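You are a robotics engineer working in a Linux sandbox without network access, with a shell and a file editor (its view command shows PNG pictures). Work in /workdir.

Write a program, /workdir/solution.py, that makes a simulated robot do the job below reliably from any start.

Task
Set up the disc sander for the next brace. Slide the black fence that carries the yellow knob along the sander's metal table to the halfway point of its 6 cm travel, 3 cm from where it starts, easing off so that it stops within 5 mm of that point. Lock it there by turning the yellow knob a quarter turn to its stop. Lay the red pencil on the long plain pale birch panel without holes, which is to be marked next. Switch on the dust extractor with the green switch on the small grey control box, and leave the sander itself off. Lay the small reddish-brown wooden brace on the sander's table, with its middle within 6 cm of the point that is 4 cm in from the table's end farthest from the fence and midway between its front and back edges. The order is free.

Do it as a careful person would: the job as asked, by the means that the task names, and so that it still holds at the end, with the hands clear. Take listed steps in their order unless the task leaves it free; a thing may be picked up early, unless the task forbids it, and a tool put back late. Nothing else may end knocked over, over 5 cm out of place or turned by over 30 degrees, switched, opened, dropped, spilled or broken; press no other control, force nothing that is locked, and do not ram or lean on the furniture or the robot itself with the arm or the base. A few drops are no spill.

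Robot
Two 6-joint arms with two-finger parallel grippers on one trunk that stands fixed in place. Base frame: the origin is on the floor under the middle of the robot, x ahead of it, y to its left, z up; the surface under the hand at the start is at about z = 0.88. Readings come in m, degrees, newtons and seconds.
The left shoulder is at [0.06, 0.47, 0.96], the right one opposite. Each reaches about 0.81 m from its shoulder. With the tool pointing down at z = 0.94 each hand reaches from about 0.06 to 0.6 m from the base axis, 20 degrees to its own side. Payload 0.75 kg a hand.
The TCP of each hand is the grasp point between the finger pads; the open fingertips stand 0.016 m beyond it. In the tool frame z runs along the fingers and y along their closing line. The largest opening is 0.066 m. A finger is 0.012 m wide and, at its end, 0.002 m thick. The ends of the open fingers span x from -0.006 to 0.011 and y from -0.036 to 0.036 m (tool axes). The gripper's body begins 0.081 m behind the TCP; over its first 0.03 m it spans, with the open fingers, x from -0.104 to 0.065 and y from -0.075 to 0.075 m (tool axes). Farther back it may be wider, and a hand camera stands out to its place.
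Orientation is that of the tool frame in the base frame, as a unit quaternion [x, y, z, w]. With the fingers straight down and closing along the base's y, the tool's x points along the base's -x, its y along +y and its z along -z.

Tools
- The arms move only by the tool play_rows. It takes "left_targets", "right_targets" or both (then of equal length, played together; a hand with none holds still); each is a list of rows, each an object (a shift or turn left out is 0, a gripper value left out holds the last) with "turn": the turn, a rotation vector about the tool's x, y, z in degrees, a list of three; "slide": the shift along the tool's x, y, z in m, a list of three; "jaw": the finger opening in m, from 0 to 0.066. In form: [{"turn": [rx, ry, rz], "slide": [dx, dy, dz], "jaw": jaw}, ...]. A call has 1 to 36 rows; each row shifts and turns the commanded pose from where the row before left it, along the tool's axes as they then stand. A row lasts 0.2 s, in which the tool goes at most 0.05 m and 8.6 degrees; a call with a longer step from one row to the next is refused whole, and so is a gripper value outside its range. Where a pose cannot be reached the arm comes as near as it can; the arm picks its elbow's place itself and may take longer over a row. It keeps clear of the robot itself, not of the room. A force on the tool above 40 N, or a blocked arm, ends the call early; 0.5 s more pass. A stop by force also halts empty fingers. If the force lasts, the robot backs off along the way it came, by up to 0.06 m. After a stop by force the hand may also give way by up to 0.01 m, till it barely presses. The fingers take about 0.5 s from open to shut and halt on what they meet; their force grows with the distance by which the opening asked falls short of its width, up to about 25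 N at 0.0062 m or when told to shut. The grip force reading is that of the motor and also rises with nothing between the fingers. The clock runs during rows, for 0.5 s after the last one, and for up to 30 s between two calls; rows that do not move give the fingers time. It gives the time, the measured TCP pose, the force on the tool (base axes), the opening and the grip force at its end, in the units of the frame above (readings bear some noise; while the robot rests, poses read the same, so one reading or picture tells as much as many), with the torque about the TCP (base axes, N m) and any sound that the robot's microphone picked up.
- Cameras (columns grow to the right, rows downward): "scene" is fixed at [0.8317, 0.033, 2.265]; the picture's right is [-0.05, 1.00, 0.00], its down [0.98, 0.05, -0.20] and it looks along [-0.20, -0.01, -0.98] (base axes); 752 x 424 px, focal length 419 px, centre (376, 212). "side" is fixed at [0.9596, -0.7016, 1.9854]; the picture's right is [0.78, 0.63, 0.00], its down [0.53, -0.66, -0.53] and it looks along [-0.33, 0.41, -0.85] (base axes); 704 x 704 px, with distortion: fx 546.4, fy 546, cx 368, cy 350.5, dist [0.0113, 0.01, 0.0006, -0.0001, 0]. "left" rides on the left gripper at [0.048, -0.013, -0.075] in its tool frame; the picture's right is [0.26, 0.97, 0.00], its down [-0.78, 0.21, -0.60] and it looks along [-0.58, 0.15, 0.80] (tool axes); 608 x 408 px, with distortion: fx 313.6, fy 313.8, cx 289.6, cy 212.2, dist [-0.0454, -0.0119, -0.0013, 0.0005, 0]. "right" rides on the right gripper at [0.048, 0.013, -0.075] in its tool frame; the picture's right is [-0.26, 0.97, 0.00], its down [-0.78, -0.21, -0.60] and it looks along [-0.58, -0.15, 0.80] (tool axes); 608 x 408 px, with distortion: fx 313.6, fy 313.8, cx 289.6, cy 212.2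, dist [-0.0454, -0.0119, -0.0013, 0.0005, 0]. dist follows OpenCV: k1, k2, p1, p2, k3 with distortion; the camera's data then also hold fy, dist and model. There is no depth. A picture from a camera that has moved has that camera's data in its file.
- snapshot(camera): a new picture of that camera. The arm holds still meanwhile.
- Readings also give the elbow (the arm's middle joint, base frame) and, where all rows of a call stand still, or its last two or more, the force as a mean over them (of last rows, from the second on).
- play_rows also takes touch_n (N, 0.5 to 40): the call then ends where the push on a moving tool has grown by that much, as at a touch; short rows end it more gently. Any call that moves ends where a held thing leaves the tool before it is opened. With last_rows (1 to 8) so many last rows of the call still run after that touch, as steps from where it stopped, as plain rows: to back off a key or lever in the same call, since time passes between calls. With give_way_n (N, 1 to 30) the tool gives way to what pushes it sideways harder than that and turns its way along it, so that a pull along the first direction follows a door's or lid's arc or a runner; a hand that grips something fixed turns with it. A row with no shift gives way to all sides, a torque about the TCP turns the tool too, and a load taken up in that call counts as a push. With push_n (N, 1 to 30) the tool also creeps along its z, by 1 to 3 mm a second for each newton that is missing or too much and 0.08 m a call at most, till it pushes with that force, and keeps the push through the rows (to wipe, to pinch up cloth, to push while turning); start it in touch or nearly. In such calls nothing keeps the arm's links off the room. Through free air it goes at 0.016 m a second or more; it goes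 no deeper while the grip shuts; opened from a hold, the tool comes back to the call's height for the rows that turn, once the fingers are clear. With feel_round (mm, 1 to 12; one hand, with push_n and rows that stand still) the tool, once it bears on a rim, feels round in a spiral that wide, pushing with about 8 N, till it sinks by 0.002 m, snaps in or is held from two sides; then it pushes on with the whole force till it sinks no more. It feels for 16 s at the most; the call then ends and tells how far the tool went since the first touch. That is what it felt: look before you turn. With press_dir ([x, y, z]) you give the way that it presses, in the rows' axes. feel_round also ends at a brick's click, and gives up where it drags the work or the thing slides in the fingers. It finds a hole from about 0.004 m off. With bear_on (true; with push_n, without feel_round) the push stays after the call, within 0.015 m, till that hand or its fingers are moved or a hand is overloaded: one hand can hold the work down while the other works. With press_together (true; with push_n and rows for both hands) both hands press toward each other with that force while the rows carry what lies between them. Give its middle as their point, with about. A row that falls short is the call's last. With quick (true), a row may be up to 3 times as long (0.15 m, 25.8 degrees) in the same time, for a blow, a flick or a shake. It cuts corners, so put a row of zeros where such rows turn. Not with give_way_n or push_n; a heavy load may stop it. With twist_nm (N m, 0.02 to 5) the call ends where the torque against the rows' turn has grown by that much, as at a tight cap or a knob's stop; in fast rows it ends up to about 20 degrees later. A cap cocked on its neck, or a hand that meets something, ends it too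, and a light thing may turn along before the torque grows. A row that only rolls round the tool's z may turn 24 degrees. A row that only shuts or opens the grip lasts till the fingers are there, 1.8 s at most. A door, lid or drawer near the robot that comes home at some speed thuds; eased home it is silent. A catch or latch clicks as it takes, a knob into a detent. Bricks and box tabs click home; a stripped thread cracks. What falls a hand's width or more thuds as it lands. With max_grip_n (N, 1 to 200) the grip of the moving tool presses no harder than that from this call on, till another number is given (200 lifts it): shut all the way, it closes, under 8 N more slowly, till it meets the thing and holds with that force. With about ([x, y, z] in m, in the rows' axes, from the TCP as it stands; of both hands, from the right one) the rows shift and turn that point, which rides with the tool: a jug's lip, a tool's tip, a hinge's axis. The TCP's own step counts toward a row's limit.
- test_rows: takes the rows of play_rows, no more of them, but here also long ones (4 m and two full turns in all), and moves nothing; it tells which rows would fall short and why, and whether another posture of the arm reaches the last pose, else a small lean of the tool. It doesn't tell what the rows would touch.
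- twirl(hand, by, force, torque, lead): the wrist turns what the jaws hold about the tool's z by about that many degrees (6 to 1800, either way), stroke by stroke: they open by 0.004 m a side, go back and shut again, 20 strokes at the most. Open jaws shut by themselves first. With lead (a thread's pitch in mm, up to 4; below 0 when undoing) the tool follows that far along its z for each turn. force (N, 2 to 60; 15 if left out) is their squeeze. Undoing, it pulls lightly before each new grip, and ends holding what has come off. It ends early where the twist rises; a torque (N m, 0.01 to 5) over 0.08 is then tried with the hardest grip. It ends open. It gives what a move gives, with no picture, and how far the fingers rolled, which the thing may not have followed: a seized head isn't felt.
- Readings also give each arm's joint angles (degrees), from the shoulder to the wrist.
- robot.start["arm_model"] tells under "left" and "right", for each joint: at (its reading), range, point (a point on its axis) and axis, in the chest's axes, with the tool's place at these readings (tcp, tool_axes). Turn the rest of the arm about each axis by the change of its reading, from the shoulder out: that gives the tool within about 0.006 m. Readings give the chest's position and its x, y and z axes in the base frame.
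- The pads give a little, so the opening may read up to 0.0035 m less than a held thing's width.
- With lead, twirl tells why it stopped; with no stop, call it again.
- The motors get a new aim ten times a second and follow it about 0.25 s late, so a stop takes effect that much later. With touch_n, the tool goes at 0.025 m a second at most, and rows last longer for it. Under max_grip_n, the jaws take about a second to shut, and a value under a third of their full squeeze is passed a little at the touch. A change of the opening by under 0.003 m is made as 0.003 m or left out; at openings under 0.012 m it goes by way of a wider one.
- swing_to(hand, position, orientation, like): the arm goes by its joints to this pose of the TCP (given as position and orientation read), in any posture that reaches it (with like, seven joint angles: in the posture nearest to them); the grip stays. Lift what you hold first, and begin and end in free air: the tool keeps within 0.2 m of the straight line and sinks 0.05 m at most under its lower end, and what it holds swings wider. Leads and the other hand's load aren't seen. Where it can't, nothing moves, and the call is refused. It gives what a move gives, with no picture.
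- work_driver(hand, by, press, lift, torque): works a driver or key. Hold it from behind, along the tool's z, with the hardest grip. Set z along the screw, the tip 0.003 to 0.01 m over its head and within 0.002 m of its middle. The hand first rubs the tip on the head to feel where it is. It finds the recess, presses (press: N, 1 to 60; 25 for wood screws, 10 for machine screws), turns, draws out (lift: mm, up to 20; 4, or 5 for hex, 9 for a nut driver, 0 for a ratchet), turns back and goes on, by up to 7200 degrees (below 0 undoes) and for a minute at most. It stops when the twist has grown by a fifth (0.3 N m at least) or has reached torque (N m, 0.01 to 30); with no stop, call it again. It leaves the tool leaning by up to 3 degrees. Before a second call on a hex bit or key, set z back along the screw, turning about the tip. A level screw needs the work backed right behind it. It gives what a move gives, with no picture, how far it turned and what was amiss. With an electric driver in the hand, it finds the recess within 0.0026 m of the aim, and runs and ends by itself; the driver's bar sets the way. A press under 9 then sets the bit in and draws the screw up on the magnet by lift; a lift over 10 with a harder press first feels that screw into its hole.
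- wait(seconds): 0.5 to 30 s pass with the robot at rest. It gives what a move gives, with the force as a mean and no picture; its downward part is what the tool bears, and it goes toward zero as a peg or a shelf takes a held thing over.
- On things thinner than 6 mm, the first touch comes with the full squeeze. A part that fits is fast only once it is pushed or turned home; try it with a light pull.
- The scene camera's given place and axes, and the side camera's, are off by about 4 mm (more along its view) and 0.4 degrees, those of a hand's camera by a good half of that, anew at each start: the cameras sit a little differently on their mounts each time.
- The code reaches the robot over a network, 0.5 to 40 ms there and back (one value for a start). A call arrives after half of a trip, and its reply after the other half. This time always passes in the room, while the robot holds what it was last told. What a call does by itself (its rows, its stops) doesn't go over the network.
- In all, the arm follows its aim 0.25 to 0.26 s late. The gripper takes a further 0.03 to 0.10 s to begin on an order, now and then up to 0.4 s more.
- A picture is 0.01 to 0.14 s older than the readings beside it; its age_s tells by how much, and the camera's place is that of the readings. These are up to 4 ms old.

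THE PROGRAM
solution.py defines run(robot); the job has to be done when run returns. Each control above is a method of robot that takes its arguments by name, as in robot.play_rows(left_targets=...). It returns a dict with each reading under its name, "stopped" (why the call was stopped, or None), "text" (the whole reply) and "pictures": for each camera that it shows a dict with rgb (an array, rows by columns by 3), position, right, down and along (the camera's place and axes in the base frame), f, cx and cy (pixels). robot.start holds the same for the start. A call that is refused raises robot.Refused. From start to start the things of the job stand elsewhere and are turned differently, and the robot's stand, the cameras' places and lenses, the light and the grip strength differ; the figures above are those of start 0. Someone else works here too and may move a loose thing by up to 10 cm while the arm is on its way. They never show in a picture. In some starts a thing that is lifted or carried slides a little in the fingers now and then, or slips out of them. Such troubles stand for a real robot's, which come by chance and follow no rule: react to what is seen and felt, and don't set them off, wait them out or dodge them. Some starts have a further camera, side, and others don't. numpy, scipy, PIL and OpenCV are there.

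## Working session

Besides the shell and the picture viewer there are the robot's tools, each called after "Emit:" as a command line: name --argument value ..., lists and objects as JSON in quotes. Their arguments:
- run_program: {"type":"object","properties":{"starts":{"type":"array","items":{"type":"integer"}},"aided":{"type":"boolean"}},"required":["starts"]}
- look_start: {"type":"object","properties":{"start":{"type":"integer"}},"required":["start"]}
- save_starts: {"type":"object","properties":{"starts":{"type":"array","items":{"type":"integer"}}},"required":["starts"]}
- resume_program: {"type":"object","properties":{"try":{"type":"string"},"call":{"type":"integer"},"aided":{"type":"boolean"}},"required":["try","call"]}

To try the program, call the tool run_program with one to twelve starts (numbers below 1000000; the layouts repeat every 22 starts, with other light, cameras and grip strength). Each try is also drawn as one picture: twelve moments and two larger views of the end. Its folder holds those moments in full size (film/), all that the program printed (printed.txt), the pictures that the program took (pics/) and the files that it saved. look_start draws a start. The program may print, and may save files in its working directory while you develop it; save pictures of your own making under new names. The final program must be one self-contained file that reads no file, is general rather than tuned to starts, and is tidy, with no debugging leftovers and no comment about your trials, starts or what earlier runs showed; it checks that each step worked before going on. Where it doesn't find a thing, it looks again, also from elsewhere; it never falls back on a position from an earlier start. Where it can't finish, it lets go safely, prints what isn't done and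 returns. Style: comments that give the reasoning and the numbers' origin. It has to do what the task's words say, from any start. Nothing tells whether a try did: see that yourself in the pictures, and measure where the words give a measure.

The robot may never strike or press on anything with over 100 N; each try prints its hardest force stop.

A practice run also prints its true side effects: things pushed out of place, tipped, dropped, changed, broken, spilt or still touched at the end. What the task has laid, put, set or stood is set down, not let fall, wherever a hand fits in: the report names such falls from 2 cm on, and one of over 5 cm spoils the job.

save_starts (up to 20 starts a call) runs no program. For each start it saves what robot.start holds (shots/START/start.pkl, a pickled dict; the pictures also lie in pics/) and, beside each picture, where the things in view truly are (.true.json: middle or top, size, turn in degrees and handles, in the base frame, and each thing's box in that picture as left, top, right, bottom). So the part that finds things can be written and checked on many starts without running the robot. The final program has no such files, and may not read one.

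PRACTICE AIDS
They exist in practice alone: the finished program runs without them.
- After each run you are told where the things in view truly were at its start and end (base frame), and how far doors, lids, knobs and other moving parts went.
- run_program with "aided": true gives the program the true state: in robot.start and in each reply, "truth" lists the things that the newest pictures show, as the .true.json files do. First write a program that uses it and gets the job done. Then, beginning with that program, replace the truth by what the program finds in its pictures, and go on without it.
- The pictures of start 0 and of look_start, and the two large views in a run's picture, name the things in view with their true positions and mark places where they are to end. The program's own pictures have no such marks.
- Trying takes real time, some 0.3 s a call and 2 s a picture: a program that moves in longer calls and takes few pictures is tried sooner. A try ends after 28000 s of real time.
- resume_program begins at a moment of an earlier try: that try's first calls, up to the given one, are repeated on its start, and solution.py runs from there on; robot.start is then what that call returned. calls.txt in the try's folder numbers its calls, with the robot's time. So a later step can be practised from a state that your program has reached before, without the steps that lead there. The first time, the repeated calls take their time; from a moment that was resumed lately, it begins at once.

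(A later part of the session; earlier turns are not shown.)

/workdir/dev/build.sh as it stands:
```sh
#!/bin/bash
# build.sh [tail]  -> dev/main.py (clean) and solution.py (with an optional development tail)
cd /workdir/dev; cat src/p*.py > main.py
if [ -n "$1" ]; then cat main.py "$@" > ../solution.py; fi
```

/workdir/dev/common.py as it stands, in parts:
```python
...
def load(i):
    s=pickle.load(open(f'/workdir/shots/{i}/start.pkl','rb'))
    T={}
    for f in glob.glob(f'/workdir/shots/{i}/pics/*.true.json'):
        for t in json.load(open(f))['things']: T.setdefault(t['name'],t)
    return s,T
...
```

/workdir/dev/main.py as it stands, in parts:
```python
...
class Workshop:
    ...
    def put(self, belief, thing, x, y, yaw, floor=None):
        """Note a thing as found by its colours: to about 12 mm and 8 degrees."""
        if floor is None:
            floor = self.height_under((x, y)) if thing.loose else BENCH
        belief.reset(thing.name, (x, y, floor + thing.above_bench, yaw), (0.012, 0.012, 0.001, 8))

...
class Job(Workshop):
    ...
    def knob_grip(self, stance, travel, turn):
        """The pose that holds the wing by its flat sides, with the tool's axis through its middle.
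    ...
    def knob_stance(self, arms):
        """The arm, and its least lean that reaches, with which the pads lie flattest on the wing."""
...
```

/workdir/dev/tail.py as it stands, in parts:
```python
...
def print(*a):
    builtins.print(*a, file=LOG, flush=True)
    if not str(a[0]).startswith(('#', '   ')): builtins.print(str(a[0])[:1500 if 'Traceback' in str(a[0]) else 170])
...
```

View /workdir/runs/036_start1012/film.png

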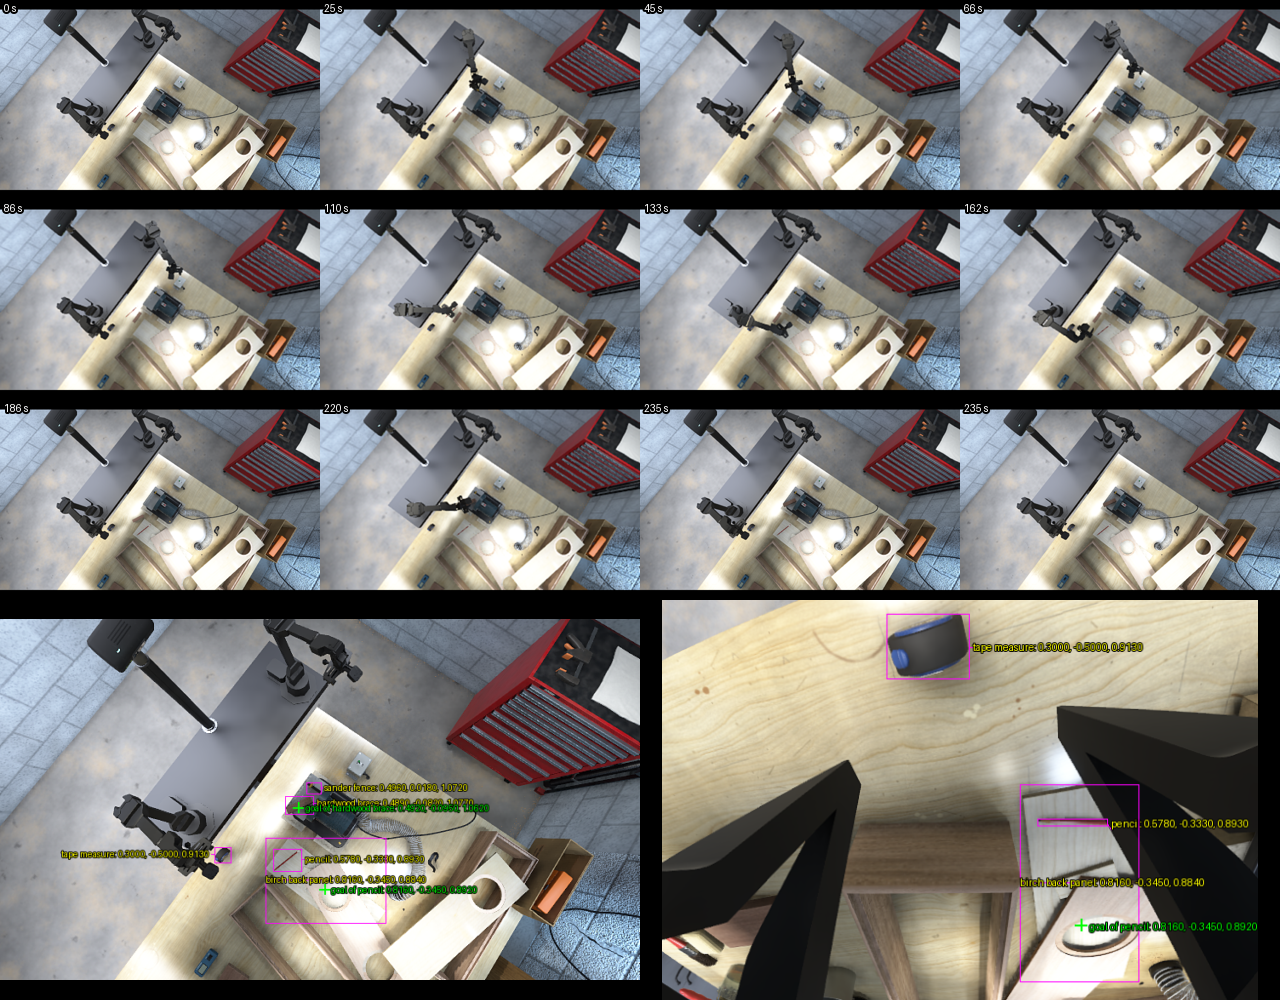

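Emit:
run_program --starts '[20417,31338,47021,58113,66002,73459,81234,90871,104729,250013,512345,777781]'

```text
start 20417: the program ran to its end; ended at 212 s after 120 calls; force stops 0; side effects: none; picture: runs/037_start20417/film.png
truly, at the start (base frame, m): sander fence middle [0.496, 0.048, 1.072], slid to 0.0 (shut 0.0, open 0.06); fence lock middle [0.483, 0.049, 1.098], turned to 0.0 degrees (shut 0.0, open 90.0); pencil middle [0.365, -0.255, 0.884], turned -24.0 degrees; birch back panel middle [0.816, -0.345, 0.884], turned -1.0 degrees; extractor switch middle [0.607, 0.27, 0.957], turned to -22.0 degrees (shut -22.0, open 22.0); hardwood brace middle [0.432, -0.367, 0.895], turned -88.0 degrees; sander table top [0.493, -0.065, 1.062], turned -90.0 degrees; tape measure middle [0.3, -0.5, 0.913], turned -90.0 degrees
truly, at the end (base frame, m): sander fence middle [0.496, 0.019, 1.072], slid to 0.0296 (shut 0.0, open 0.06); fence lock middle [0.483, 0.02, 1.098], turned to 90.0 degrees (shut 0.0, open 90.0); pencil middle [0.578, -0.336, 0.893], turned -77.0 degrees; birch back panel middle [0.816, -0.345, 0.884], turned -1.0 degrees; extractor switch middle [0.593, 0.27, 0.957], turned to 22.0 degrees (shut -22.0, open 22.0); hardwood brace middle [0.485, -0.096, 1.077], turned -120.0 degrees; sander table top [0.493, -0.065, 1.062], turned -90.0 degrees; tape measure middle [0.3, -0.5, 0.913], turned -90.0 degrees
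truly, parts that move: sander fence slides from 0 (shut) to 60 (open) mm: 0 at the start, 0 to 29.8 on the way, 29.6 at the end; fence lock turns from 0 (shut) to 90 (open) degrees: 0 at the start, 0 to 90 on the way, 90 at the end; extractor switch turns from -22 (shut) to 22 (open) degrees: -22 at the start, -22 to 22 on the way, 22 at the end; sander switch turns from -22 (shut) to 22 (open) degrees: -22 at the start, -22 to -22 on the way, -22 at the end; sanding disc turns from 0 (shut) to 360 (open) degrees: -0 at the start, -0 to -0 on the way, -0 at the end

start 31338: the program ran to its end; ended at 224 s after 133 calls; force stops 0; side effects: none; picture: runs/037_start31338/film.png
truly, at the start (base frame, m): sander fence middle [0.496, -0.002, 1.072], slid to 0.0 (shut 0.0, open 0.06); fence lock middle [0.483, -0.001, 1.098], turned to 0.0 degrees (shut 0.0, open 90.0); pencil middle [0.296, -0.254, 0.884], turned -27.0 degrees; birch back panel middle [0.816, -0.395, 0.884], turned -1.0 degrees; extractor switch middle [0.607, 0.22, 0.957], turned to -22.0 degrees (shut -22.0, open 22.0); hardwood brace middle [0.441, -0.387, 0.895], turned -136.0 degrees; sander table top [0.493, -0.115, 1.062], turned -90.0 degrees; tape measure middle [0.3, -0.55, 0.913], turned -90.0 degrees
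truly, at the end (base frame, m): sander fence middle [0.496, -0.031, 1.072], slid to 0.0293 (shut 0.0, open 0.06); fence lock middle [0.483, -0.03, 1.098], turned to 90.0 degrees (shut 0.0, open 90.0); pencil middle [0.579, -0.386, 0.893], turned -77.0 degrees; birch back panel middle [0.816, -0.395, 0.884], turned -1.0 degrees; extractor switch middle [0.593, 0.22, 0.957], turned to 22.0 degrees (shut -22.0, open 22.0); hardwood brace middle [0.488, -0.14, 1.077], turned -120.0 degrees; sander table top [0.493, -0.115, 1.062], turned -90.0 degrees; tape measure middle [0.3, -0.55, 0.913], turned -90.0 degrees
truly, parts that move: sander fence slides from 0 (shut) to 60 (open) mm: 0 at the start, 0 to 32.5 on the way, 29.3 at the end; fence lock turns from 0 (shut) to 90 (open) degrees: 0 at the start, 0 to 90 on the way, 90 at the end; extractor switch turns from -22 (shut) to 22 (open) degrees: -22 at the start, -22 to 22 on the way, 22 at the end; sander switch turns from -22 (shut) to 22 (open) degrees: -22 at the start, -22 to -22 on the way, -22 at the end; sanding disc turns from 0 (shut) to 360 (open) degrees: -0 at the start, -0 to -0 on the way, -0 at the end

start 47021: the program ran to its end; ended at 253 s after 143 calls; force stops 0; side effects: none; picture: runs/037_start47021/film.png
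truly, at the start (base frame, m): sander fence middle [0.496, -0.002, 1.072], slid to 0.0 (shut 0.0, open 0.06); fence lock middle [0.483, -0.001, 1.098], turned to 0.0 degrees (shut 0.0, open 90.0); pencil middle [0.301, -0.354, 0.884], turned -95.0 degrees; birch back panel middle [0.816, -0.395, 0.884], turned -1.0 degrees; extractor switch middle [0.607, 0.22, 0.957], turned to -22.0 degrees (shut -22.0, open 22.0); hardwood brace middle [0.43, -0.416, 0.895], turned 49.0 degrees; sander table top [0.493, -0.115, 1.062], turned -90.0 degrees; tape measure middle [0.3, -0.55, 0.913], turned -90.0 degrees
truly, at the end (base frame, m): sander fence middle [0.496, -0.031, 1.072], slid to 0.0291 (shut 0.0, open 0.06); fence lock middle [0.483, -0.03, 1.098], turned to 90.0 degrees (shut 0.0, open 90.0); pencil middle [0.58, -0.387, 0.893], turned -107.0 degrees; birch back panel middle [0.82, -0.395, 0.884], turned -1.0 degrees; extractor switch middle [0.593, 0.22, 0.957], turned to 22.0 degrees (shut -22.0, open 22.0); hardwood brace middle [0.49, -0.14, 1.077], turned 60.0 degrees; sander table top [0.493, -0.115, 1.062], turned -90.0 degrees; tape measure middle [0.3, -0.55, 0.913], turned -90.0 degrees
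truly, parts that move: sander fence slides from 0 (shut) to 60 (open) mm: 0 at the start, 0 to 31.4 on the way, 29.1 at the end; fence lock turns from 0 (shut) to 90 (open) degrees: 0 at the start, 0 to 90 on the way, 90 at the end; extractor switch turns from -22 (shut) to 22 (open) degrees: -22 at the start, -22 to 22 on the way, 22 at the end; sander switch turns from -22 (shut) to 22 (open) degrees: -22 at the start, -22 to -22 on the way, -22 at the end; sanding disc turns from 0 (shut) to 360 (open) degrees: -0 at the start, -0 to -0 on the way, -0 at the end
Trying to set and lock the fence: the left arm was stopped: stopped in row 3 (left hand): the held thing left the tool; the commanded pose is now the measured one

start 58113: the program ran to its end; ended at 237 s after 141 calls; force stops 0; side effects: none; picture: runs/037_start58113/film.png
truly, at the start (base frame, m): sander fence middle [0.496, -0.002, 1.072], slid to 0.0 (shut 0.0, open 0.06); fence lock middle [0.483, -0.001, 1.098], turned to 0.0 degrees (shut 0.0, open 90.0); pencil middle [0.289, -0.354, 0.884], turned -109.0 degrees; birch back panel middle [0.816, -0.395, 0.884], turned -1.0 degrees; extractor switch middle [0.607, 0.22, 0.957], turned to -22.0 degrees (shut -22.0, open 22.0); hardwood brace middle [0.433, -0.403, 0.895], turned -127.0 degrees; sander table top [0.493, -0.115, 1.062], turned -90.0 degrees; tape measure middle [0.3, -0.55, 0.913], turned -90.0 degrees
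truly, at the end (base frame, m): sander fence middle [0.496, -0.031, 1.072], slid to 0.0291 (shut 0.0, open 0.06); fence lock middle [0.483, -0.03, 1.098], turned to 90.0 degrees (shut 0.0, open 90.0); pencil middle [0.579, -0.383, 0.893], turned -107.0 degrees; birch back panel middle [0.816, -0.395, 0.884], turned -2.0 degrees; extractor switch middle [0.593, 0.22, 0.957], turned to 22.0 degrees (shut -22.0, open 22.0); hardwood brace middle [0.487, -0.138, 1.077], turned -120.0 degrees; sander table top [0.492, -0.115, 1.062], turned -90.0 degrees; tape measure middle [0.3, -0.55, 0.913], turned -90.0 degrees
truly, parts that move: sander fence slides from 0 (shut) to 60 (open) mm: 0 at the start, 0 to 30.3 on the way, 29.1 at the end; fence lock turns from 0 (shut) to 90 (open) degrees: 0 at the start, 0 to 90 on the way, 90 at the end; extractor switch turns from -22 (shut) to 22 (open) degrees: -22 at the start, -22 to 22 on the way, 22 at the end; sander switch turns from -22 (shut) to 22 (open) degrees: -22 at the start, -22 to -22 on the way, -22 at the end; sanding disc turns from 0 (shut) to 360 (open) degrees: -0 at the start, -0 to -0 on the way, -0 at the end

start 66002: the program ran to its end; ended at 214 s after 126 calls; force stops 0; side effects: none; picture: runs/037_start66002/film.png
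truly, at the start (base frame, m): sander fence middle [0.496, -0.002, 1.072], slid to 0.0 (shut 0.0, open 0.06); fence lock middle [0.483, -0.001, 1.098], turned to 0.0 degrees (shut 0.0, open 90.0); pencil middle [0.37, -0.371, 0.884], turned -102.0 degrees; birch back panel middle [0.816, -0.395, 0.884], turned -1.0 degrees; extractor switch middle [0.607, 0.22, 0.957], turned to -22.0 degrees (shut -22.0, open 22.0); hardwood brace middle [0.432, -0.346, 0.895], turned 100.0 degrees; sander table top [0.493, -0.115, 1.062], turned -90.0 degrees; tape measure middle [0.3, -0.55, 0.913], turned -90.0 degrees
truly, at the end (base frame, m): sander fence middle [0.496, -0.031, 1.072], slid to 0.0297 (shut 0.0, open 0.06); fence lock middle [0.483, -0.03, 1.098], turned to 90.0 degrees (shut 0.0, open 90.0); pencil middle [0.58, -0.382, 0.893], turned -108.0 degrees; birch back panel middle [0.814, -0.394, 0.884], turned -2.0 degrees; extractor switch middle [0.593, 0.22, 0.957], turned to 22.0 degrees (shut -22.0, open 22.0); hardwood brace middle [0.487, -0.13, 1.077], turned 61.0 degrees; sander table top [0.493, -0.115, 1.062], turned -90.0 degrees; tape measure middle [0.3, -0.55, 0.913], turned -90.0 degrees
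truly, parts that move: sander fence slides from 0 (shut) to 60 (open) mm: 0 at the start, 0 to 31.8 on the way, 29.7 at the end; fence lock turns from 0 (shut) to 90 (open) degrees: 0 at the start, 0 to 90 on the way, 90 at the end; extractor switch turns from -22 (shut) to 22 (open) degrees: -22 at the start, -22 to 22 on the way, 22 at the end; sander switch turns from -22 (shut) to 22 (open) degrees: -22 at the start, -22 to -22 on the way, -22 at the end; sanding disc turns from 0 (shut) to 360 (open) degrees: -0 at the start, -0 to -0 on the way, 0 at the end

start 73459: the program ran to its end; ended at 242 s after 135 calls; force stops 0; side effects: none; picture: runs/037_start73459/film.png
truly, at the start (base frame, m): sander fence middle [0.496, 0.048, 1.072], slid to 0.0 (shut 0.0, open 0.06); fence lock middle [0.483, 0.049, 1.098], turned to 0.0 degrees (shut 0.0, open 90.0); pencil middle [0.365, -0.255, 0.884], turned -24.0 degrees; birch back panel middle [0.816, -0.345, 0.884], turned -1.0 degrees; extractor switch middle [0.607, 0.27, 0.957], turned to -22.0 degrees (shut -22.0, open 22.0); hardwood brace middle [0.432, -0.367, 0.895], turned -88.0 degrees; sander table top [0.493, -0.065, 1.062], turned -90.0 degrees; tape measure middle [0.3, -0.5, 0.913], turned -90.0 degrees
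truly, at the end (base frame, m): sander fence middle [0.496, 0.017, 1.072], slid to 0.0312 (shut 0.0, open 0.06); fence lock middle [0.483, 0.018, 1.098], turned to 90.0 degrees (shut 0.0, open 90.0); pencil middle [0.581, -0.331, 0.893], turned -78.0 degrees; birch back panel middle [0.815, -0.345, 0.884], turned -1.0 degrees; extractor switch middle [0.593, 0.27, 0.957], turned to 22.0 degrees (shut -22.0, open 22.0); hardwood brace middle [0.486, -0.078, 1.077], turned -119.0 degrees; sander table top [0.493, -0.065, 1.062], turned -90.0 degrees; tape measure middle [0.3, -0.5, 0.913], turned -90.0 degrees
truly, parts that move: sander fence slides from 0 (shut) to 60 (open) mm: 0 at the start, 0 to 31.2 on the way, 31.2 at the end; fence lock turns from 0 (shut) to 90 (open) degrees: 0 at the start, 0 to 90 on the way, 90 at the end; extractor switch turns from -22 (shut) to 22 (open) degrees: -22 at the start, -22 to 22 on the way, 22 at the end; sander switch turns from -22 (shut) to 22 (open) degrees: -22 at the start, -22 to -22 on the way, -22 at the end; sanding disc turns from 0 (shut) to 360 (open) degrees: -0 at the start, -0 to -0 on the way, -0 at the end
Carrying the brace: the right arm was stopped: stopped in row 12 (right hand): the held thing left the tool; the commanded pose is now the measured one
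Trying to lay the brace on the sander's table: the brace slipped out of the fingers

start 81234: the program ran to its end; ended at 289 s after 167 calls; force stops 1, the hardest at 40 N; side effects: none; picture: runs/037_start81234/film.png
truly, at the start (base frame, m): sander fence middle [0.496, -0.002, 1.072], slid to 0.0 (shut 0.0, open 0.06); fence lock middle [0.483, -0.001, 1.098], turned to 0.0 degrees (shut 0.0, open 90.0); pencil middle [0.296, -0.254, 0.884], turned -27.0 degrees; birch back panel middle [0.816, -0.395, 0.884], turned -1.0 degrees; extractor switch middle [0.607, 0.22, 0.957], turned to -22.0 degrees (shut -22.0, open 22.0); hardwood brace middle [0.441, -0.387, 0.895], turned -136.0 degrees; sander table top [0.493, -0.115, 1.062], turned -90.0 degrees; tape measure middle [0.3, -0.55, 0.913], turned -90.0 degrees
truly, at the end (base frame, m): sander fence middle [0.496, -0.031, 1.072], slid to 0.0289 (shut 0.0, open 0.06); fence lock middle [0.483, -0.03, 1.098], turned to 90.0 degrees (shut 0.0, open 90.0); pencil middle [0.578, -0.384, 0.893], turned -76.0 degrees; birch back panel middle [0.816, -0.395, 0.884], turned -1.0 degrees; extractor switch middle [0.593, 0.22, 0.957], turned to 21.2 degrees (shut -22.0, open 22.0); hardwood brace middle [0.488, -0.138, 1.077], turned -120.0 degrees; sander table top [0.493, -0.115, 1.062], turned -90.0 degrees; tape measure middle [0.3, -0.55, 0.913], turned -90.0 degrees
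truly, parts that move: sander fence slides from 0 (shut) to 60 (open) mm: 0 at the start, 0 to 28.9 on the way, 28.9 at the end; fence lock turns from 0 (shut) to 90 (open) degrees: 0 at the start, 0 to 90 on the way, 90 at the end; extractor switch turns from -22 (shut) to 22 (open) degrees: -22 at the start, -22 to 21.2 on the way, 21.2 at the end; sander switch turns from -22 (shut) to 22 (open) degrees: -22 at the start, -22 to -22 on the way, -22 at the end; sanding disc turns from 0 (shut) to 360 (open) degrees: -0 at the start, -0 to -0 on the way, -0 at the end
Trying to set and lock the fence: the right arm was stopped: stopped in row 3 (right hand): the held thing left the tool; the commanded pose is now the measured one
Trying to set and lock the fence: the left arm was stopped: stopped in row 6 (left hand): the force on the tool passed its limit at 40 N (the readings are from after the stop); the commanded pose is now the measured one

start 90871: the program ran to its end; ended at 224 s after 131 calls; force stops 0; side effects: none; picture: runs/037_start90871/film.png
truly, at the start (base frame, m): sander fence middle [0.496, -0.002, 1.072], slid to 0.0 (shut 0.0, open 0.06); fence lock middle [0.483, -0.001, 1.098], turned to 0.0 degrees (shut 0.0, open 90.0); pencil middle [0.289, -0.354, 0.884], turned -109.0 degrees; birch back panel middle [0.816, -0.395, 0.884], turned -1.0 degrees; extractor switch middle [0.607, 0.22, 0.957], turned to -22.0 degrees (shut -22.0, open 22.0); hardwood brace middle [0.433, -0.403, 0.895], turned -127.0 degrees; sander table top [0.493, -0.115, 1.062], turned -90.0 degrees; tape measure middle [0.3, -0.55, 0.913], turned -90.0 degrees
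truly, at the end (base frame, m): sander fence middle [0.496, -0.03, 1.072], slid to 0.0283 (shut 0.0, open 0.06); fence lock middle [0.483, -0.029, 1.098], turned to 90.0 degrees (shut 0.0, open 90.0); pencil middle [0.58, -0.386, 0.893], turned -106.0 degrees; birch back panel middle [0.816, -0.395, 0.884], turned -2.0 degrees; extractor switch middle [0.593, 0.22, 0.957], turned to 22.0 degrees (shut -22.0, open 22.0); hardwood brace middle [0.489, -0.139, 1.077], turned -120.0 degrees; sander table top [0.493, -0.115, 1.062], turned -90.0 degrees; tape measure middle [0.3, -0.55, 0.913], turned -90.0 degrees
truly, parts that move: sander fence slides from 0 (shut) to 60 (open) mm: 0 at the start, 0 to 32.8 on the way, 28.3 at the end; fence lock turns from 0 (shut) to 90 (open) degrees: 0 at the start, 0 to 90 on the way, 90 at the end; extractor switch turns from -22 (shut) to 22 (open) degrees: -22 at the start, -22 to 22 on the way, 22 at the end; sander switch turns from -22 (shut) to 22 (open) degrees: -22 at the start, -22 to -22 on the way, -22 at the end; sanding disc turns from 0 (shut) to 360 (open) degrees: -0 at the start, -0 to -0 on the way, -0 at the end

start 104729: the program ran to its end; ended at 295 s after 149 calls; force stops 0; side effects: none; picture: runs/037_start104729/film.png
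truly, at the start (base frame, m): sander fence middle [0.496, -0.102, 1.072], slid to 0.0 (shut 0.0, open 0.06); fence lock middle [0.483, -0.101, 1.098], turned to 0.0 degrees (shut 0.0, open 90.0); pencil middle [0.253, -0.508, 0.884], turned 102.0 degrees; birch back panel middle [0.816, -0.495, 0.884], turned -1.0 degrees; extractor switch middle [0.607, 0.12, 0.957], turned to -22.0 degrees (shut -22.0, open 22.0); hardwood brace middle [0.438, -0.496, 0.895], turned -168.0 degrees; sander table top [0.493, -0.215, 1.062], turned -90.0 degrees; tape measure middle [0.3, -0.65, 0.913], turned -90.0 degrees; sanding disc middle [0.551, -0.18, 1.07], turned to -0.0 degrees (shut 0.0, open 360.0); sander switch middle [0.61, -0.18, 1.159], turned to -22.0 degrees (shut -22.0, open 22.0)
truly, at the end (base frame, m): sander fence middle [0.496, -0.132, 1.072], slid to 0.0306 (shut 0.0, open 0.06); fence lock middle [0.483, -0.131, 1.098], turned to 90.0 degrees (shut 0.0, open 90.0); pencil middle [0.58, -0.495, 0.893], turned 103.0 degrees; birch back panel middle [0.816, -0.495, 0.884], turned -1.0 degrees; extractor switch middle [0.593, 0.12, 0.957], turned to 22.0 degrees (shut -22.0, open 22.0); hardwood brace middle [0.489, -0.222, 1.077], turned -119.0 degrees; sander table top [0.492, -0.215, 1.062], turned -90.0 degrees; tape measure middle [0.3, -0.65, 0.913], turned -90.0 degrees; sanding disc middle [0.551, -0.18, 1.07], turned to -0.0 degrees (shut 0.0, open 360.0); sander switch middle [0.61, -0.18, 1.159], turned to -22.0 degrees (shut -22.0, open 22.0)
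truly, parts that move: sander fence slides from 0 (shut) to 60 (open) mm: 0 at the start, 0 to 30.6 on the way, 30.6 at the end; fence lock turns from 0 (shut) to 90 (open) degrees: 0 at the start, 0 to 90 on the way, 90 at the end; extractor switch turns from -22 (shut) to 22 (open) degrees: -22 at the start, -22 to 22 on the way, 22 at the end; sanding disc turns from 0 (shut) to 360 (open) degrees: -0 at the start, -0 to -0 on the way, -0 at the end; sander switch turns from -22 (shut) to 22 (open) degrees: -22 at the start, -22 to -22 on the way, -22 at the end
Trying to lay the pencil on the birch panel: the pencil does not show where it should be

start 250013: the program ran to its end; ended at 206 s after 117 calls; force stops 0; side effects: none; picture: runs/037_start250013/film.png
truly, at the start (base frame, m): sander fence middle [0.496, -0.002, 1.072], slid to 0.0 (shut 0.0, open 0.06); fence lock middle [0.483, -0.001, 1.098], turned to 0.0 degrees (shut 0.0, open 90.0); pencil middle [0.286, -0.307, 0.884], turned 82.0 degrees; birch back panel middle [0.816, -0.395, 0.884], turned -1.0 degrees; extractor switch middle [0.607, 0.22, 0.957], turned to -22.0 degrees (shut -22.0, open 22.0); hardwood brace middle [0.45, -0.385, 0.895], turned 72.0 degrees; sander table top [0.493, -0.115, 1.062], turned -90.0 degrees; tape measure middle [0.3, -0.55, 0.913], turned -90.0 degrees
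truly, at the end (base frame, m): sander fence middle [0.496, -0.031, 1.072], slid to 0.0289 (shut 0.0, open 0.06); fence lock middle [0.483, -0.03, 1.098], turned to 90.0 degrees (shut 0.0, open 90.0); pencil middle [0.575, -0.402, 0.893], turned 75.0 degrees; birch back panel middle [0.816, -0.395, 0.884], turned -1.0 degrees; extractor switch middle [0.593, 0.22, 0.957], turned to 22.0 degrees (shut -22.0, open 22.0); hardwood brace middle [0.487, -0.131, 1.077], turned 61.0 degrees; sander table top [0.493, -0.115, 1.062], turned -90.0 degrees; tape measure middle [0.3, -0.55, 0.913], turned -90.0 degrees
truly, parts that move: sander fence slides from 0 (shut) to 60 (open) mm: 0 at the start, 0 to 31.8 on the way, 28.9 at the end; fence lock turns from 0 (shut) to 90 (open) degrees: 0 at the start, 0 to 90 on the way, 90 at the end; extractor switch turns from -22 (shut) to 22 (open) degrees: -22 at the start, -22 to 22 on the way, 22 at the end; sanding disc turns from 0 (shut) to 360 (open) degrees: -0 at the start, -0 to -0 on the way, -0 at the end; sander switch turns from -22 (shut) to 22 (open) degrees: -22 at the start, -22 to -22 on the way, -22 at the end

start 512345: the program ran to its end; ended at 209 s after 116 calls; force stops 0; side effects: none; picture: runs/037_start512345/film.png
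truly, at the start (base frame, m): sander fence middle [0.496, -0.102, 1.072], slid to 0.0 (shut 0.0, open 0.06); fence lock middle [0.483, -0.101, 1.098], turned to 0.0 degrees (shut 0.0, open 90.0); pencil middle [0.253, -0.508, 0.884], turned 102.0 degrees; birch back panel middle [0.816, -0.495, 0.884], turned -1.0 degrees; extractor switch middle [0.607, 0.12, 0.957], turned to -22.0 degrees (shut -22.0, open 22.0); hardwood brace middle [0.438, -0.496, 0.895], turned -168.0 degrees; sander table top [0.493, -0.215, 1.062], turned -90.0 degrees; tape measure middle [0.3, -0.65, 0.913], turned -90.0 degrees; sanding disc middle [0.551, -0.18, 1.07], turned to -0.0 degrees (shut 0.0, open 360.0); sander switch middle [0.61, -0.18, 1.159], turned to -22.0 degrees (shut -22.0, open 22.0)
truly, at the end (base frame, m): sander fence middle [0.496, -0.131, 1.072], slid to 0.029 (shut 0.0, open 0.06); fence lock middle [0.483, -0.13, 1.098], turned to 90.0 degrees (shut 0.0, open 90.0); pencil middle [0.58, -0.497, 0.893], turned 104.0 degrees; birch back panel middle [0.816, -0.495, 0.884], turned -1.0 degrees; extractor switch middle [0.593, 0.12, 0.957], turned to 22.0 degrees (shut -22.0, open 22.0); hardwood brace middle [0.49, -0.226, 1.077], turned -120.0 degrees; sander table top [0.492, -0.215, 1.062], turned -90.0 degrees; tape measure middle [0.3, -0.65, 0.913], turned -90.0 degrees; sander switch middle [0.61, -0.18, 1.159], turned to -22.0 degrees (shut -22.0, open 22.0)
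truly, parts that move: sander fence slides from 0 (shut) to 60 (open) mm: 0 at the start, 0 to 29 on the way, 29 at the end; fence lock turns from 0 (shut) to 90 (open) degrees: 0 at the start, 0 to 90 on the way, 90 at the end; extractor switch turns from -22 (shut) to 22 (open) degrees: -22 at the start, -22 to 22 on the way, 22 at the end; sanding disc turns from 0 (shut) to 360 (open) degrees: -0 at the start, -0 to -0 on the way, -0 at the end; sander switch turns from -22 (shut) to 22 (open) degrees: -22 at the start, -22 to -22 on the way, -22 at the end

start 777781: the program ran to its end; ended at 224 s after 132 calls; force stops 0; side effects: none; picture: runs/037_start777781/film.png
truly, at the start (base frame, m): sander fence middle [0.496, -0.002, 1.072], slid to 0.0 (shut 0.0, open 0.06); fence lock middle [0.483, -0.001, 1.098], turned to 0.0 degrees (shut 0.0, open 90.0); pencil middle [0.304, -0.326, 0.884], turned 3.0 degrees; birch back panel middle [0.816, -0.395, 0.884], turned -1.0 degrees; extractor switch middle [0.607, 0.22, 0.957], turned to -22.0 degrees (shut -22.0, open 22.0); hardwood brace middle [0.44, -0.341, 0.895], turned -91.0 degrees; sander table top [0.493, -0.115, 1.062], turned -90.0 degrees; tape measure middle [0.3, -0.55, 0.913], turned -90.0 degrees
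truly, at the end (base frame, m): sander fence middle [0.496, -0.031, 1.072], slid to 0.0289 (shut 0.0, open 0.06); fence lock middle [0.483, -0.03, 1.098], turned to 90.0 degrees (shut 0.0, open 90.0); pencil middle [0.579, -0.388, 0.893], turned -78.0 degrees; birch back panel middle [0.814, -0.395, 0.884], turned -1.0 degrees; extractor switch middle [0.593, 0.22, 0.957], turned to 22.0 degrees (shut -22.0, open 22.0); hardwood brace middle [0.478, -0.13, 1.077], turned -120.0 degrees; sander table top [0.493, -0.115, 1.062], turned -90.0 degrees; tape measure middle [0.3, -0.55, 0.913], turned -90.0 degrees
truly, parts that move: sander fence slides from 0 (shut) to 60 (open) mm: 0 at the start, 0 to 32.3 on the way, 28.9 at the end; fence lock turns from 0 (shut) to 90 (open) degrees: 0 at the start, 0 to 90 on the way, 90 at the end; extractor switch turns from -22 (shut) to 22 (open) degrees: -22 at the start, -22 to 22 on the way, 22 at the end; sander switch turns from -22 (shut) to 22 (open) degrees: -22 at the start, -22 to -22 on the way, -22 at the end; sanding disc turns from 0 (shut) to 360 (open) degrees: -0 at the start, -0 to -0 on the way, -0 at the end
```

```bash
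cd /workdir/runs/037_start81234; sed -n 1,90p calls.txt | awk '{printf "%s:%s%s ", $1,$2,substr($4,1,2)}'; echo; ls pics | grep png | head -40 | tr '\n' ' '
cd /workdir/dev; ./build.sh tail.py; md5sum main.py
```

```text
1:12.0pl 2:12.0sn 3:15.8pl 4:15.8sn 5:20.9pl 6:20.9sn 7:22.9pl 8:22.9sn 9:25.4pl 10:26.3pl 11:28.3pl 12:29.2pl 13:29.2sn 14:33.1pl 15:33.1sn 16:35.0pl 17:35.0sn 18:37.9pl 19:37.9sn 20:39.4pl 21:39.4sn 22:40.9pl 23:40.9sn 24:45.0pl 25:45.0sn 26:46.9pl 27:47.6sw 28:49.2pl 29:54.0pl 30:54.7sw 31:59.1pl 32:59.2sn 33:64.4pl 34:64.5sn 35:69.0pl 36:69.0sn 37:71.1pl 38:72.8pl 39:72.8sn 40:75.3pl 41:76.2pl 42:77.1pl 43:79.1pl 44:80.0pl 45:83.7pl 46:83.7sn 47:85.7pl 48:86.6pl 49:88.2pl 50:93.4pl 51:94.2sw 52:94.9sw 53:95.7sw 54:99.9pl 55:99.9sn 56:104.4pl 57:104.4sn 58:106.6pl 59:106.6sn 60:109.5pl 61:110.4pl 62:111.3pl 63:112.3pl 64:113.2pl 65:115.3pl 66:116.3pl 67:117.8pl 68:121.6pl 69:121.6sn 70:126.2pl 71:126.2sn 72:130.8pl 73:131.5sw 74:132.2sw 75:139.2pl 76:139.2sn 77:144.5pl 78:146.2pl 79:146.2sn 80:149.5pl 81:149.5sn 82:152.7pl 83:154.1pl 84:155.4pl 85:156.7pl 86:157.4pl 87:158.3pl 88:160.1pl 89:162.1pl 90:165.8pl 
000_left.png 000_right.png 000_scene.png 000_side.png 003_right.png 005_right.png 008_right.png 010_right.png 016_right.png 019_right.png 021_right.png 023_right.png 026_right.png 028_right.png 031_right.png 040_left.png 043_left.png 045_left.png 049_left.png 058_left.png 069_left.png 071_left.png 074_left.png 086_left.png 088_left.png 095_right.png 098_right.png 101_right.png 129_right.png 135_right.png 137_right.png 140_right.png 150_right.png 165_right.png 171_left.png 173_left.png 175_left.png 179_left.png 186_left.png 191_left.png 426f73943b7eca72ad0f6d7e344039bb  main.py
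```

Emit:
run_program --starts '[81234,47021]' --aided true

```text
start 81234: the program ran to its end; ended at 295 s after 181 calls; force stops 0; side effects: none; picture: runs/038_start81234/film.png
truly, at the start (base frame, m): sander fence middle [0.496, -0.002, 1.072], slid to 0.0 (shut 0.0, open 0.06); fence lock middle [0.483, -0.001, 1.098], turned to 0.0 degrees (shut 0.0, open 90.0); pencil middle [0.296, -0.254, 0.884], turned -27.0 degrees; birch back panel middle [0.816, -0.395, 0.884], turned -1.0 degrees; extractor switch middle [0.607, 0.22, 0.957], turned to -22.0 degrees (shut -22.0, open 22.0); hardwood brace middle [0.441, -0.387, 0.895], turned -136.0 degrees; sander table top [0.493, -0.115, 1.062], turned -90.0 degrees; tape measure middle [0.3, -0.55, 0.913], turned -90.0 degrees
truly, at the end (base frame, m): sander fence middle [0.496, -0.03, 1.072], slid to 0.0279 (shut 0.0, open 0.06); fence lock middle [0.483, -0.029, 1.098], turned to 90.0 degrees (shut 0.0, open 90.0); pencil middle [0.576, -0.384, 0.893], turned -77.0 degrees; birch back panel middle [0.816, -0.395, 0.884], turned -1.0 degrees; extractor switch middle [0.593, 0.22, 0.957], turned to 22.0 degrees (shut -22.0, open 22.0); hardwood brace middle [0.488, -0.139, 1.077], turned -120.0 degrees; sander table top [0.493, -0.115, 1.062], turned -90.0 degrees; tape measure middle [0.3, -0.55, 0.913], turned -90.0 degrees
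truly, parts that move: sander fence slides from 0 (shut) to 60 (open) mm: 0 at the start, 0 to 30.5 on the way, 27.9 at the end; fence lock turns from 0 (shut) to 90 (open) degrees: 0 at the start, 0 to 90 on the way, 90 at the end; extractor switch turns from -22 (shut) to 22 (open) degrees: -22 at the start, -22 to 22 on the way, 22 at the end; sander switch turns from -22 (shut) to 22 (open) degrees: -22 at the start, -22 to -22 on the way, -22 at the end; sanding disc turns from 0 (shut) to 360 (open) degrees: -0 at the start, -0 to -0 on the way, -0 at the end
Trying to set and lock the fence: the right arm was stopped: stopped in row 10 (right hand): the held thing left the tool; the commanded pose is now the measured one

start 47021: the program ran to its end; ended at 217 s after 127 calls; force stops 0; side effects: none; picture: runs/038_start47021/film.png
truly, at the start (base frame, m): sander fence middle [0.496, -0.002, 1.072], slid to 0.0 (shut 0.0, open 0.06); fence lock middle [0.483, -0.001, 1.098], turned to 0.0 degrees (shut 0.0, open 90.0); pencil middle [0.301, -0.354, 0.884], turned -95.0 degrees; birch back panel middle [0.816, -0.395, 0.884], turned -1.0 degrees; extractor switch middle [0.607, 0.22, 0.957], turned to -22.0 degrees (shut -22.0, open 22.0); hardwood brace middle [0.43, -0.416, 0.895], turned 49.0 degrees; sander table top [0.493, -0.115, 1.062], turned -90.0 degrees; tape measure middle [0.3, -0.55, 0.913], turned -90.0 degrees
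truly, at the end (base frame, m): sander fence middle [0.496, -0.03, 1.072], slid to 0.0285 (shut 0.0, open 0.06); fence lock middle [0.483, -0.029, 1.098], turned to 90.0 degrees (shut 0.0, open 90.0); pencil middle [0.57, -0.384, 0.893], turned -79.0 degrees; birch back panel middle [0.814, -0.395, 0.884], turned -1.0 degrees; extractor switch middle [0.593, 0.22, 0.957], turned to 22.0 degrees (shut -22.0, open 22.0); hardwood brace middle [0.489, -0.137, 1.077], turned 60.0 degrees; sander table top [0.493, -0.115, 1.062], turned -90.0 degrees; tape measure middle [0.3, -0.55, 0.913], turned -90.0 degrees
truly, parts that move: sander fence slides from 0 (shut) to 60 (open) mm: 0 at the start, 0 to 31.5 on the way, 28.5 at the end; fence lock turns from 0 (shut) to 90 (open) degrees: 0 at the start, 0 to 90 on the way, 90 at the end; extractor switch turns from -22 (shut) to 22 (open) degrees: -22 at the start, -22 to 22 on the way, 22 at the end; sander switch turns from -22 (shut) to 22 (open) degrees: -22 at the start, -22 to -22 on the way, -22 at the end; sanding disc turns from 0 (shut) to 360 (open) degrees: -0 at the start, -0 to -0 on the way, -0 at the end
ANCHOR
```

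```bash
cd /workdir; cp dev/main.py solution.py; cd runs/038_start81234; n=$(grep -n " con " log.txt | head -1 | cut -d: -f1); head -$n log.txt | grep -v "swing<travel\|settle" | sed 's/ q \[[^]]*\]//; s/stopped in row.*/STOP/; s/  */ /g' | cut -c1-150 | head -90
```

```text
#1 r san ok sup [0.83 0.89 0.85] u 1.0 [ 493.3 -3.9 1100. ] [-2.3 -0. -1.1] d [-12.8 -1.1 5.3] true 0.0 true 0.0
#2 r san ok sup [0.86 0.88 0.83] u 1.5 [ 491.1 -5.7 1100.1] [-1.7 -0.1 -1.8] d [ 0.8 1.3 -1.8] true 0.0 true 0.0
#3 r san ok sup [0.84 0.89 0.84] u 1.1 [ 490.2 -5.2 1100. ] [-0.9 -0.1 -1.6] d [-0.2 -1.7 -0.9] true 0.0 true 0.0
#4 r san ok sup [0.8 0.88 0.82] u 1.3 [ 490.8 -4.6 1100. ] [-0.7 -0.1 -1.1] d [-0.4 -0.5 -0.1] true 0.0 true 0.0
 24.6 r move<take_knob n5 at [ 478.4 -16.4 1115.9] lag [ 0.4 0.4 -0.2 -0.8 0.9 0.1] F [-15. -16. -8.] gap 0.028 
 28.7 r move<take_knob n7 at [ 487.4 -8.9 1106. ] lag [ 0.2 0.1 -0.1 -0.6 0.6 0. ] F [ -9. -10. -1.] gap 0.028 
 29.6 r grip<take_knob n1 at [ 490.4 -11.2 1105.9] lag [-0. 0.1 -0.2 -1.1 0.5 0. ] F [-1. -2. 6.] gap 0.0139 
#w -0.1 -1 sup [0.21 0.91 0.57] true [-0.0, 3.9] gap 0.0139
 33.5 r move<ease_fence n15 at [ 489.9 -34.9 1105.6] lag [ 0.4 2.7 -0.5 -0.8 0.1 0.5] F [20. 23. 9.] gap 0.0137 
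#w 24.3 -22 sup [0.83 0.87 0.47] true [0.0238, 3.1] gap 0.0137
 35.6 r nudge<ease_fence n6 at [ 489.9 -40.5 1105.5] lag [ 0.3 2.4 -0.1 -0.8 0. 0.3] F [ 1. 0. -8.] gap 0.0137 
#w 30.1 -24 sup [0.77 0.87 0.51] true [0.0297, 3.1] gap 0.0137
 38.6 r roll<turn_to n10 at [ 491. -43.4 1106.9] lag [ 0.1 2.3 -0.2 -0.8 0.4 -1.2] F [ 5. 4. -3.] gap 0.0147 
#w 27.9 38 sup [0.75 0.85 0.78] true [0.0284, 37.3] gap 0.0147
 40.1 r nudge<ease_fence n3 at [ 490.8 -43.7 1106.9] lag [ 0.2 2.6 -0.9 -0.8 0.9 -0.7] F [14. 14. 4.] gap 0.0146 
#w 27.8 39 sup [0.78 0.85 0.83] true [0.0284, 38.0] gap 0.0146
 41.7 r nudge<ease_fence n3 at [ 490.6 -44.3 1106.4] lag [ 0.2 2.6 -0.6 -0.6 0.5 -0.3] F [19. 19. 9.] gap 0.0143 
#w 28.0 42 sup [0.73 0.85 0.83] true [0.0284, 40.2] gap 0.0143
 43.2 r nudge<ease_fence n3 at [ 490.5 -44.4 1106.3] lag [ 0.3 2.7 -0.7 -0.7 0.3 -0. ] F [21. 21. 9.] gap 0.0143 
#w 28.0 43 sup [0.77 0.86 0.83] true [0.0285, 40.4] gap 0.0143
 44.6 r nudge<ease_fence n3 at [ 490.5 -46.2 1106.3] lag [ 0.3 2.6 -0.6 -0.9 0.3 0.2] F [21. 20. 8.] gap 0.0141 
#w 29.8 41 sup [0.76 0.84 0.84] true [0.0302, 40.5] gap 0.0141
 48.7 r roll<turn_to n16 at [ 488.7 -53.7 1102.6] lag [-0.1 2. 0.4 -0.9 1.5 -0.9] F [ 2. -2. -1.] gap 0.0132 
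#w 31.7 80 sup [0.89 0.83 0.6 ] true [0.0305, 75.2] gap 0.0132
 50.4 r roll<turn_to n4 at [ 491. -56.5 1101.3] lag [-0.3 2. 0.6 -1.2 1.5 0.1] F [ 5. 3. -5.] gap 0.0028 
#w 31.4 90 sup [0.84 0.86 0. ] true [0.0272, 42.8] gap 0.0028
 51.7 r grip<let_go n1 at [ 488.5 -49.2 1108.2] lag [ 0.2 2. -0.1 -0.8 0.7 0.1] F [ 1. 2. -4.] gap 0.0239 
 53.2 r move<let_go n5 at [ 468.9 -68.4 1135.4] lag [ 0.2 2.4 -0.5 -0.4 0.5 0.3] F [13. 13. 4.] gap 0.0239 
#5 r san ok sup [0.77 0.79 0.76] u 3.6 [ 490.7 -4.8 1100. ] [-0.6 21.8 61.1] d [-7.5 -0.8 3.6] true 0.022 true 56.4
#6 r san ok sup [0.83 0.76 0.75] u 1.4 [ 490.5 -5.1 1100. ] [-0.7 21.8 59.5] d [-0.1 0.4 -0.1] true 0.022 true 56.4
 59.6 r move<take_knob n5 at [ 477.1 -38.3 1117.6] lag [ 0.5 0.2 -0.2 -0.8 0.7 0.4] F [-8. -8. -2.] gap 0.0218 
 62.6 r move<take_knob n7 at [ 484.8 -32.7 1106.3] lag [ 0. -0. -0.3 -0.2 1.6 -0.4] F [-12. -14. 1.] gap 0.0239 
 63.6 r grip<take_knob n1 at [ 484. -32.8 1104.7] lag [ 0.1 -0. -0.2 -0.3 1.8 -0.2] F [-3. -5. 14.] gap 0.0197 
 67.3 r roll<turn_to n16 at [ 484.2 -26.6 1111.8] lag [ 0.5 0.1 -0.8 -0.5 0.5 0.8] F [-14. -11. -6.] gap 0.0125 
#w 15.1 1 sup [0.72 0.85 0.72] true [0.0144, -0.0] gap 0.0125
 69.6 r move<ease_fence n7 at [ 483.9 -35. 1112. ] lag [ 0.4 2.8 -1. -0.6 0.6 0.3] F [19. 22. 9.] gap 0.0125 
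#w 23.4 2 sup [0.82 0.82 0.77] true [0.0227, -0.0] gap 0.0125
 71.7 r nudge<ease_fence n6 at [ 484.1 -39.2 1111.9] lag [ 0.4 2.9 -1.1 -0.7 0.6 0.5] F [18. 21. 9.] gap 0.0125 
#w 27.8 2 sup [0.73 0.84 0.77] true [0.0271, -0.0] gap 0.0125
 73.2 r nudge<ease_fence n3 at [ 483.7 -41.9 1111.8] lag [ 0.3 2.7 -0.7 -0.6 0.4 0.4] F [19. 22. 8.] gap 0.0123 
#w 29.9 4 sup [0.75 0.81 0.69] true [0.0295, -0.0] gap 0.0123
 76.6 r roll<turn_to n12 at [ 482.6 -45. 1119.6] lag [ 0.2 1.7 -0.4 -0.6 0.4 -2.9] F [8. 9. 8.] gap 0.0 STOP
Trying to set and lock the fence: the right arm was stopped: STOP
 78.9 r move<let_go n5 at [ 461.3 -66.1 1156.9] lag [ 0.2 1.6 -0.9 -0.4 0.4 0.3] F [15. 16. 8.] gap 0.0 
#7 l san ok sup [0.78 0.83 0.84] u 2.2 [ 485.3 -3.9 1100. ] [-0.1 26.7 20.6] d [ 4.8 1. -5.9] true 0.0253 true 23.1
#8 l san ok sup [0.78 0.83 0.82] u 2.0 [ 485.6 -4.4 1100. ] [-0.3 26.4 22.7] d [-0.5 -1.2 0.9] true 0.0253 true 23.1
#9 l san ok sup [0.76 0.77 0.78] u 1.7 [ 485.4 -4.1 1100. ] [-0.2 26. 23.2] d [-0.1 0.4 -0.7] true 0.0253 true 23.1
#10 l san ok sup [0.76 0.79 0.78] u 1.1 [ 485.3 -3.5 1100. ] [-0.3 25.9 23.2] d [ 0.6 -0.2 -0. ] true 0.0253 true 23.1
 104.5 l move<take_knob n5 at [ 471.1 -15. 1108.1] lag [0.1 0.2 0.9 0. 0.4 0.1] F [-15. 18. -8.] gap 0.028 
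 108.5 l move<take_knob n8 at [ 481. -24.2 1095.4] lag [-0.1 0.6 0.2 0.1 1.1 -0.1] F [-16. 20. -8.] gap 0.028 
 113.3 l grip<take_knob n1 at [ 483.5 -25.4 1107.5] lag [ 0. 0.6 0.3 -0.2 -0.2 -0.5] F [ 4. -5. 8.] gap 0.016 
 115.8 l roll<turn_to n10 at [ 486. -23.2 1108.3] lag [-0.2 0.6 0.2 -0.5 -0.1 -2.3] F [ 7. -8. 10.] gap 0.0204 
#w 29.2 1 sup [0.82 0.82 0.72] true [0.0293, -0.0] gap 0.0204
 119.8 l roll<turn_to n15 at [ 484.6 -25.9 1111.6] lag [ 0. 0.6 -0.1 -0.4 -0.5 0.2] F [ 2. -2. 5.] gap 0.0098 
#w 26.0 40 sup [0.79 0.81 0.71] true [0.0245, 38.0] gap 0.0098
 121.6 l nudge<ease_fence n4 at [ 484.6 -25.4 1111.7] lag [-0.2 -0. 0.8 -0.5 -0.6 -0.2] F [-13. 19. -8.] gap 0.0098 
#w 25.4 40 sup [0.79 0.8 0.69] true [0.0239, 38.0] gap 0.0098
 123.6 l nudge<ease_fence n5 at [ 484.9 -26.9 1111.4] lag [-0.3 -0.2 1. -0.5 -0.4 -0.2] F [-16. 22. -8.] gap 0.0097 
#w 26.5 41 sup [0.77 0.8 0.66] true [0.0251, 38.1] gap 0.0097
 125.5 l nudge<ease_fence n4 at [ 484.7 -29.2 1111.6] lag [-0.3 -0.3 1.2 -0.4 -0.4 -0.6] F [-10. 16. -2.] gap 0.0095 
#w 28.6 41 sup [0.77 0.79 0.65] true [0.0275, 38.2] gap 0.0095
 130.7 l roll<turn_to n21 at [ 476.1 -37.2 1111. ] lag [0.5 0.1 0.4 0.7 0.1 1.8] F [-1. -3. 10.] gap 0.016 
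#w 28.4 88 sup [0.83 0.84 0.81] true [0.0279, 90.0] gap 0.016
 132.0 l grip<let_go n1 at [ 477.4 -36.9 1110. ] lag [0.5 0.4 0.2 0.2 0.2 0.5] F [-2. 1. 3.] gap 0.0241 
 133.5 l move<let_go n5 at [ 457.8 -13.9 1131.9] lag [-0.1 2.4 0.7 -0. -0.7 0.1] F [ 17. -22. 8.] gap 0.0239 
#11 l san ok sup [0.79 0.82 0.81] u 1.0 [ 485.4 -3.6 1100. ] [-0.3 28.5 89. ] d [-0.6 -0. 0.5] true 0.0279 true 90.0
#12 l con ok sup [0.91 0.89] u 0.8 [602.7 216.7 940. ] [-0.9 20.7] d [1.6 0.4 0.3] true -22.0
```

```bash
cd /workdir/runs; python - <<'EOF'
import glob,os,re,collections
dy={}
for d in sorted(glob.glob('02[7]_*')+glob.glob('03[3-8]_*')):
    s=int(d.split('start')[1]); 
    pics=sorted(p for p in os.listdir(d+'/pics') if p.endswith('.png') and not p.startswith('000'))
    arm=pics[0].split('_')[1][0]
    lay=s%22
    grp={20:'+.05',21:'+.05',9:'-.15'}.get(lay, '0' if lay in (0,1,4,8,12,13,14,18) else '-.05')
    pr=open(d+'/printed.txt').read()
    n=open(d+'/log.txt').read().count('grip<take_knob') if os.path.exists(d+'/log.txt') else None
    dy.setdefault((grp,arm),[]).append((s,n,pr.count('lock the fence')))
for k,v in sorted(dy.items()): print(k,len(v),'regrips/troubles:',[x for x in v if (x[1] or 1)>1 or x[2]])
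EOF
cd /workdir/dev; cat > /tmp/st.py <<'EOF'
import sys,pickle,glob; sys.path.insert(0,'/workdir/dev')
from main import *
L=pickle.load(open('/workdir/runs/038_start81234/log.pkl','rb'))
class R:
    start=L['start']; Refused=RuntimeError
job=Job(R())
for arm in job.arms: job.belief.mean[job.belief.slots[arm.name]]=0
for x,y in [(0.483,0.049),(0.483,-0.001),(0.495,-0.005),(0.5,-0.01),(0.505,-0.015),(0.483,-0.05),(0.483,-0.101)]:
    job.put(job.belief,job.sander,x,y,0); out=[]
    for arm in job.arms:
        try:
            st=job.knob_stance([arm])[1]
            g=[job.knob_grip(st,0.03*(t>0),t) for t in (0,1,45)]
            out.append((arm.name,st[1],round(np.mean([abs(q[2,1]) for q in g]),2)))
        except Failed: out.append((arm.name,None))
    print(x,y,out,job.knob_stance(job.arms)[0].name)
EOF
python /tmp/st.py
```

```text
('+.05', 'l') 7 regrips/troubles: []
('-.05', 'l') 32 regrips/troubles: [(117, 2, 0), (120, 2, 1), (1000, None, 1), (47021, None, 1)]
('-.05', 'r') 4 regrips/troubles: [(205, 2, 0), (81234, None, 2), (81234, 3, 1)]
('-.15', 'r') 7 regrips/troubles: []
('0', 'l') 19 regrips/troubles: [(114, 2, 0)]
0.483 0.049 [('left', 38, np.float64(0.32)), ('right', 52, np.float64(0.73))] left
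0.483 -0.001 [('left', 48, np.float64(0.44)), ('right', 42, np.float64(0.6))] left
0.495 -0.005 [('left', 50, np.float64(0.46)), ('right', 44, np.float64(0.62))] left
0.5 -0.01 [('left', 52, np.float64(0.47)), ('right', 42, np.float64(0.59))] left
0.505 -0.015 [('left', 54, np.float64(0.49)), ('right', 42, np.float64(0.59))] right
0.483 -0.05 [('left', 58, np.float64(0.57)), ('right', 34, np.float64(0.47))] right
0.483 -0.101 [('left', None), ('right', 26, np.float64(0.35))] right
```

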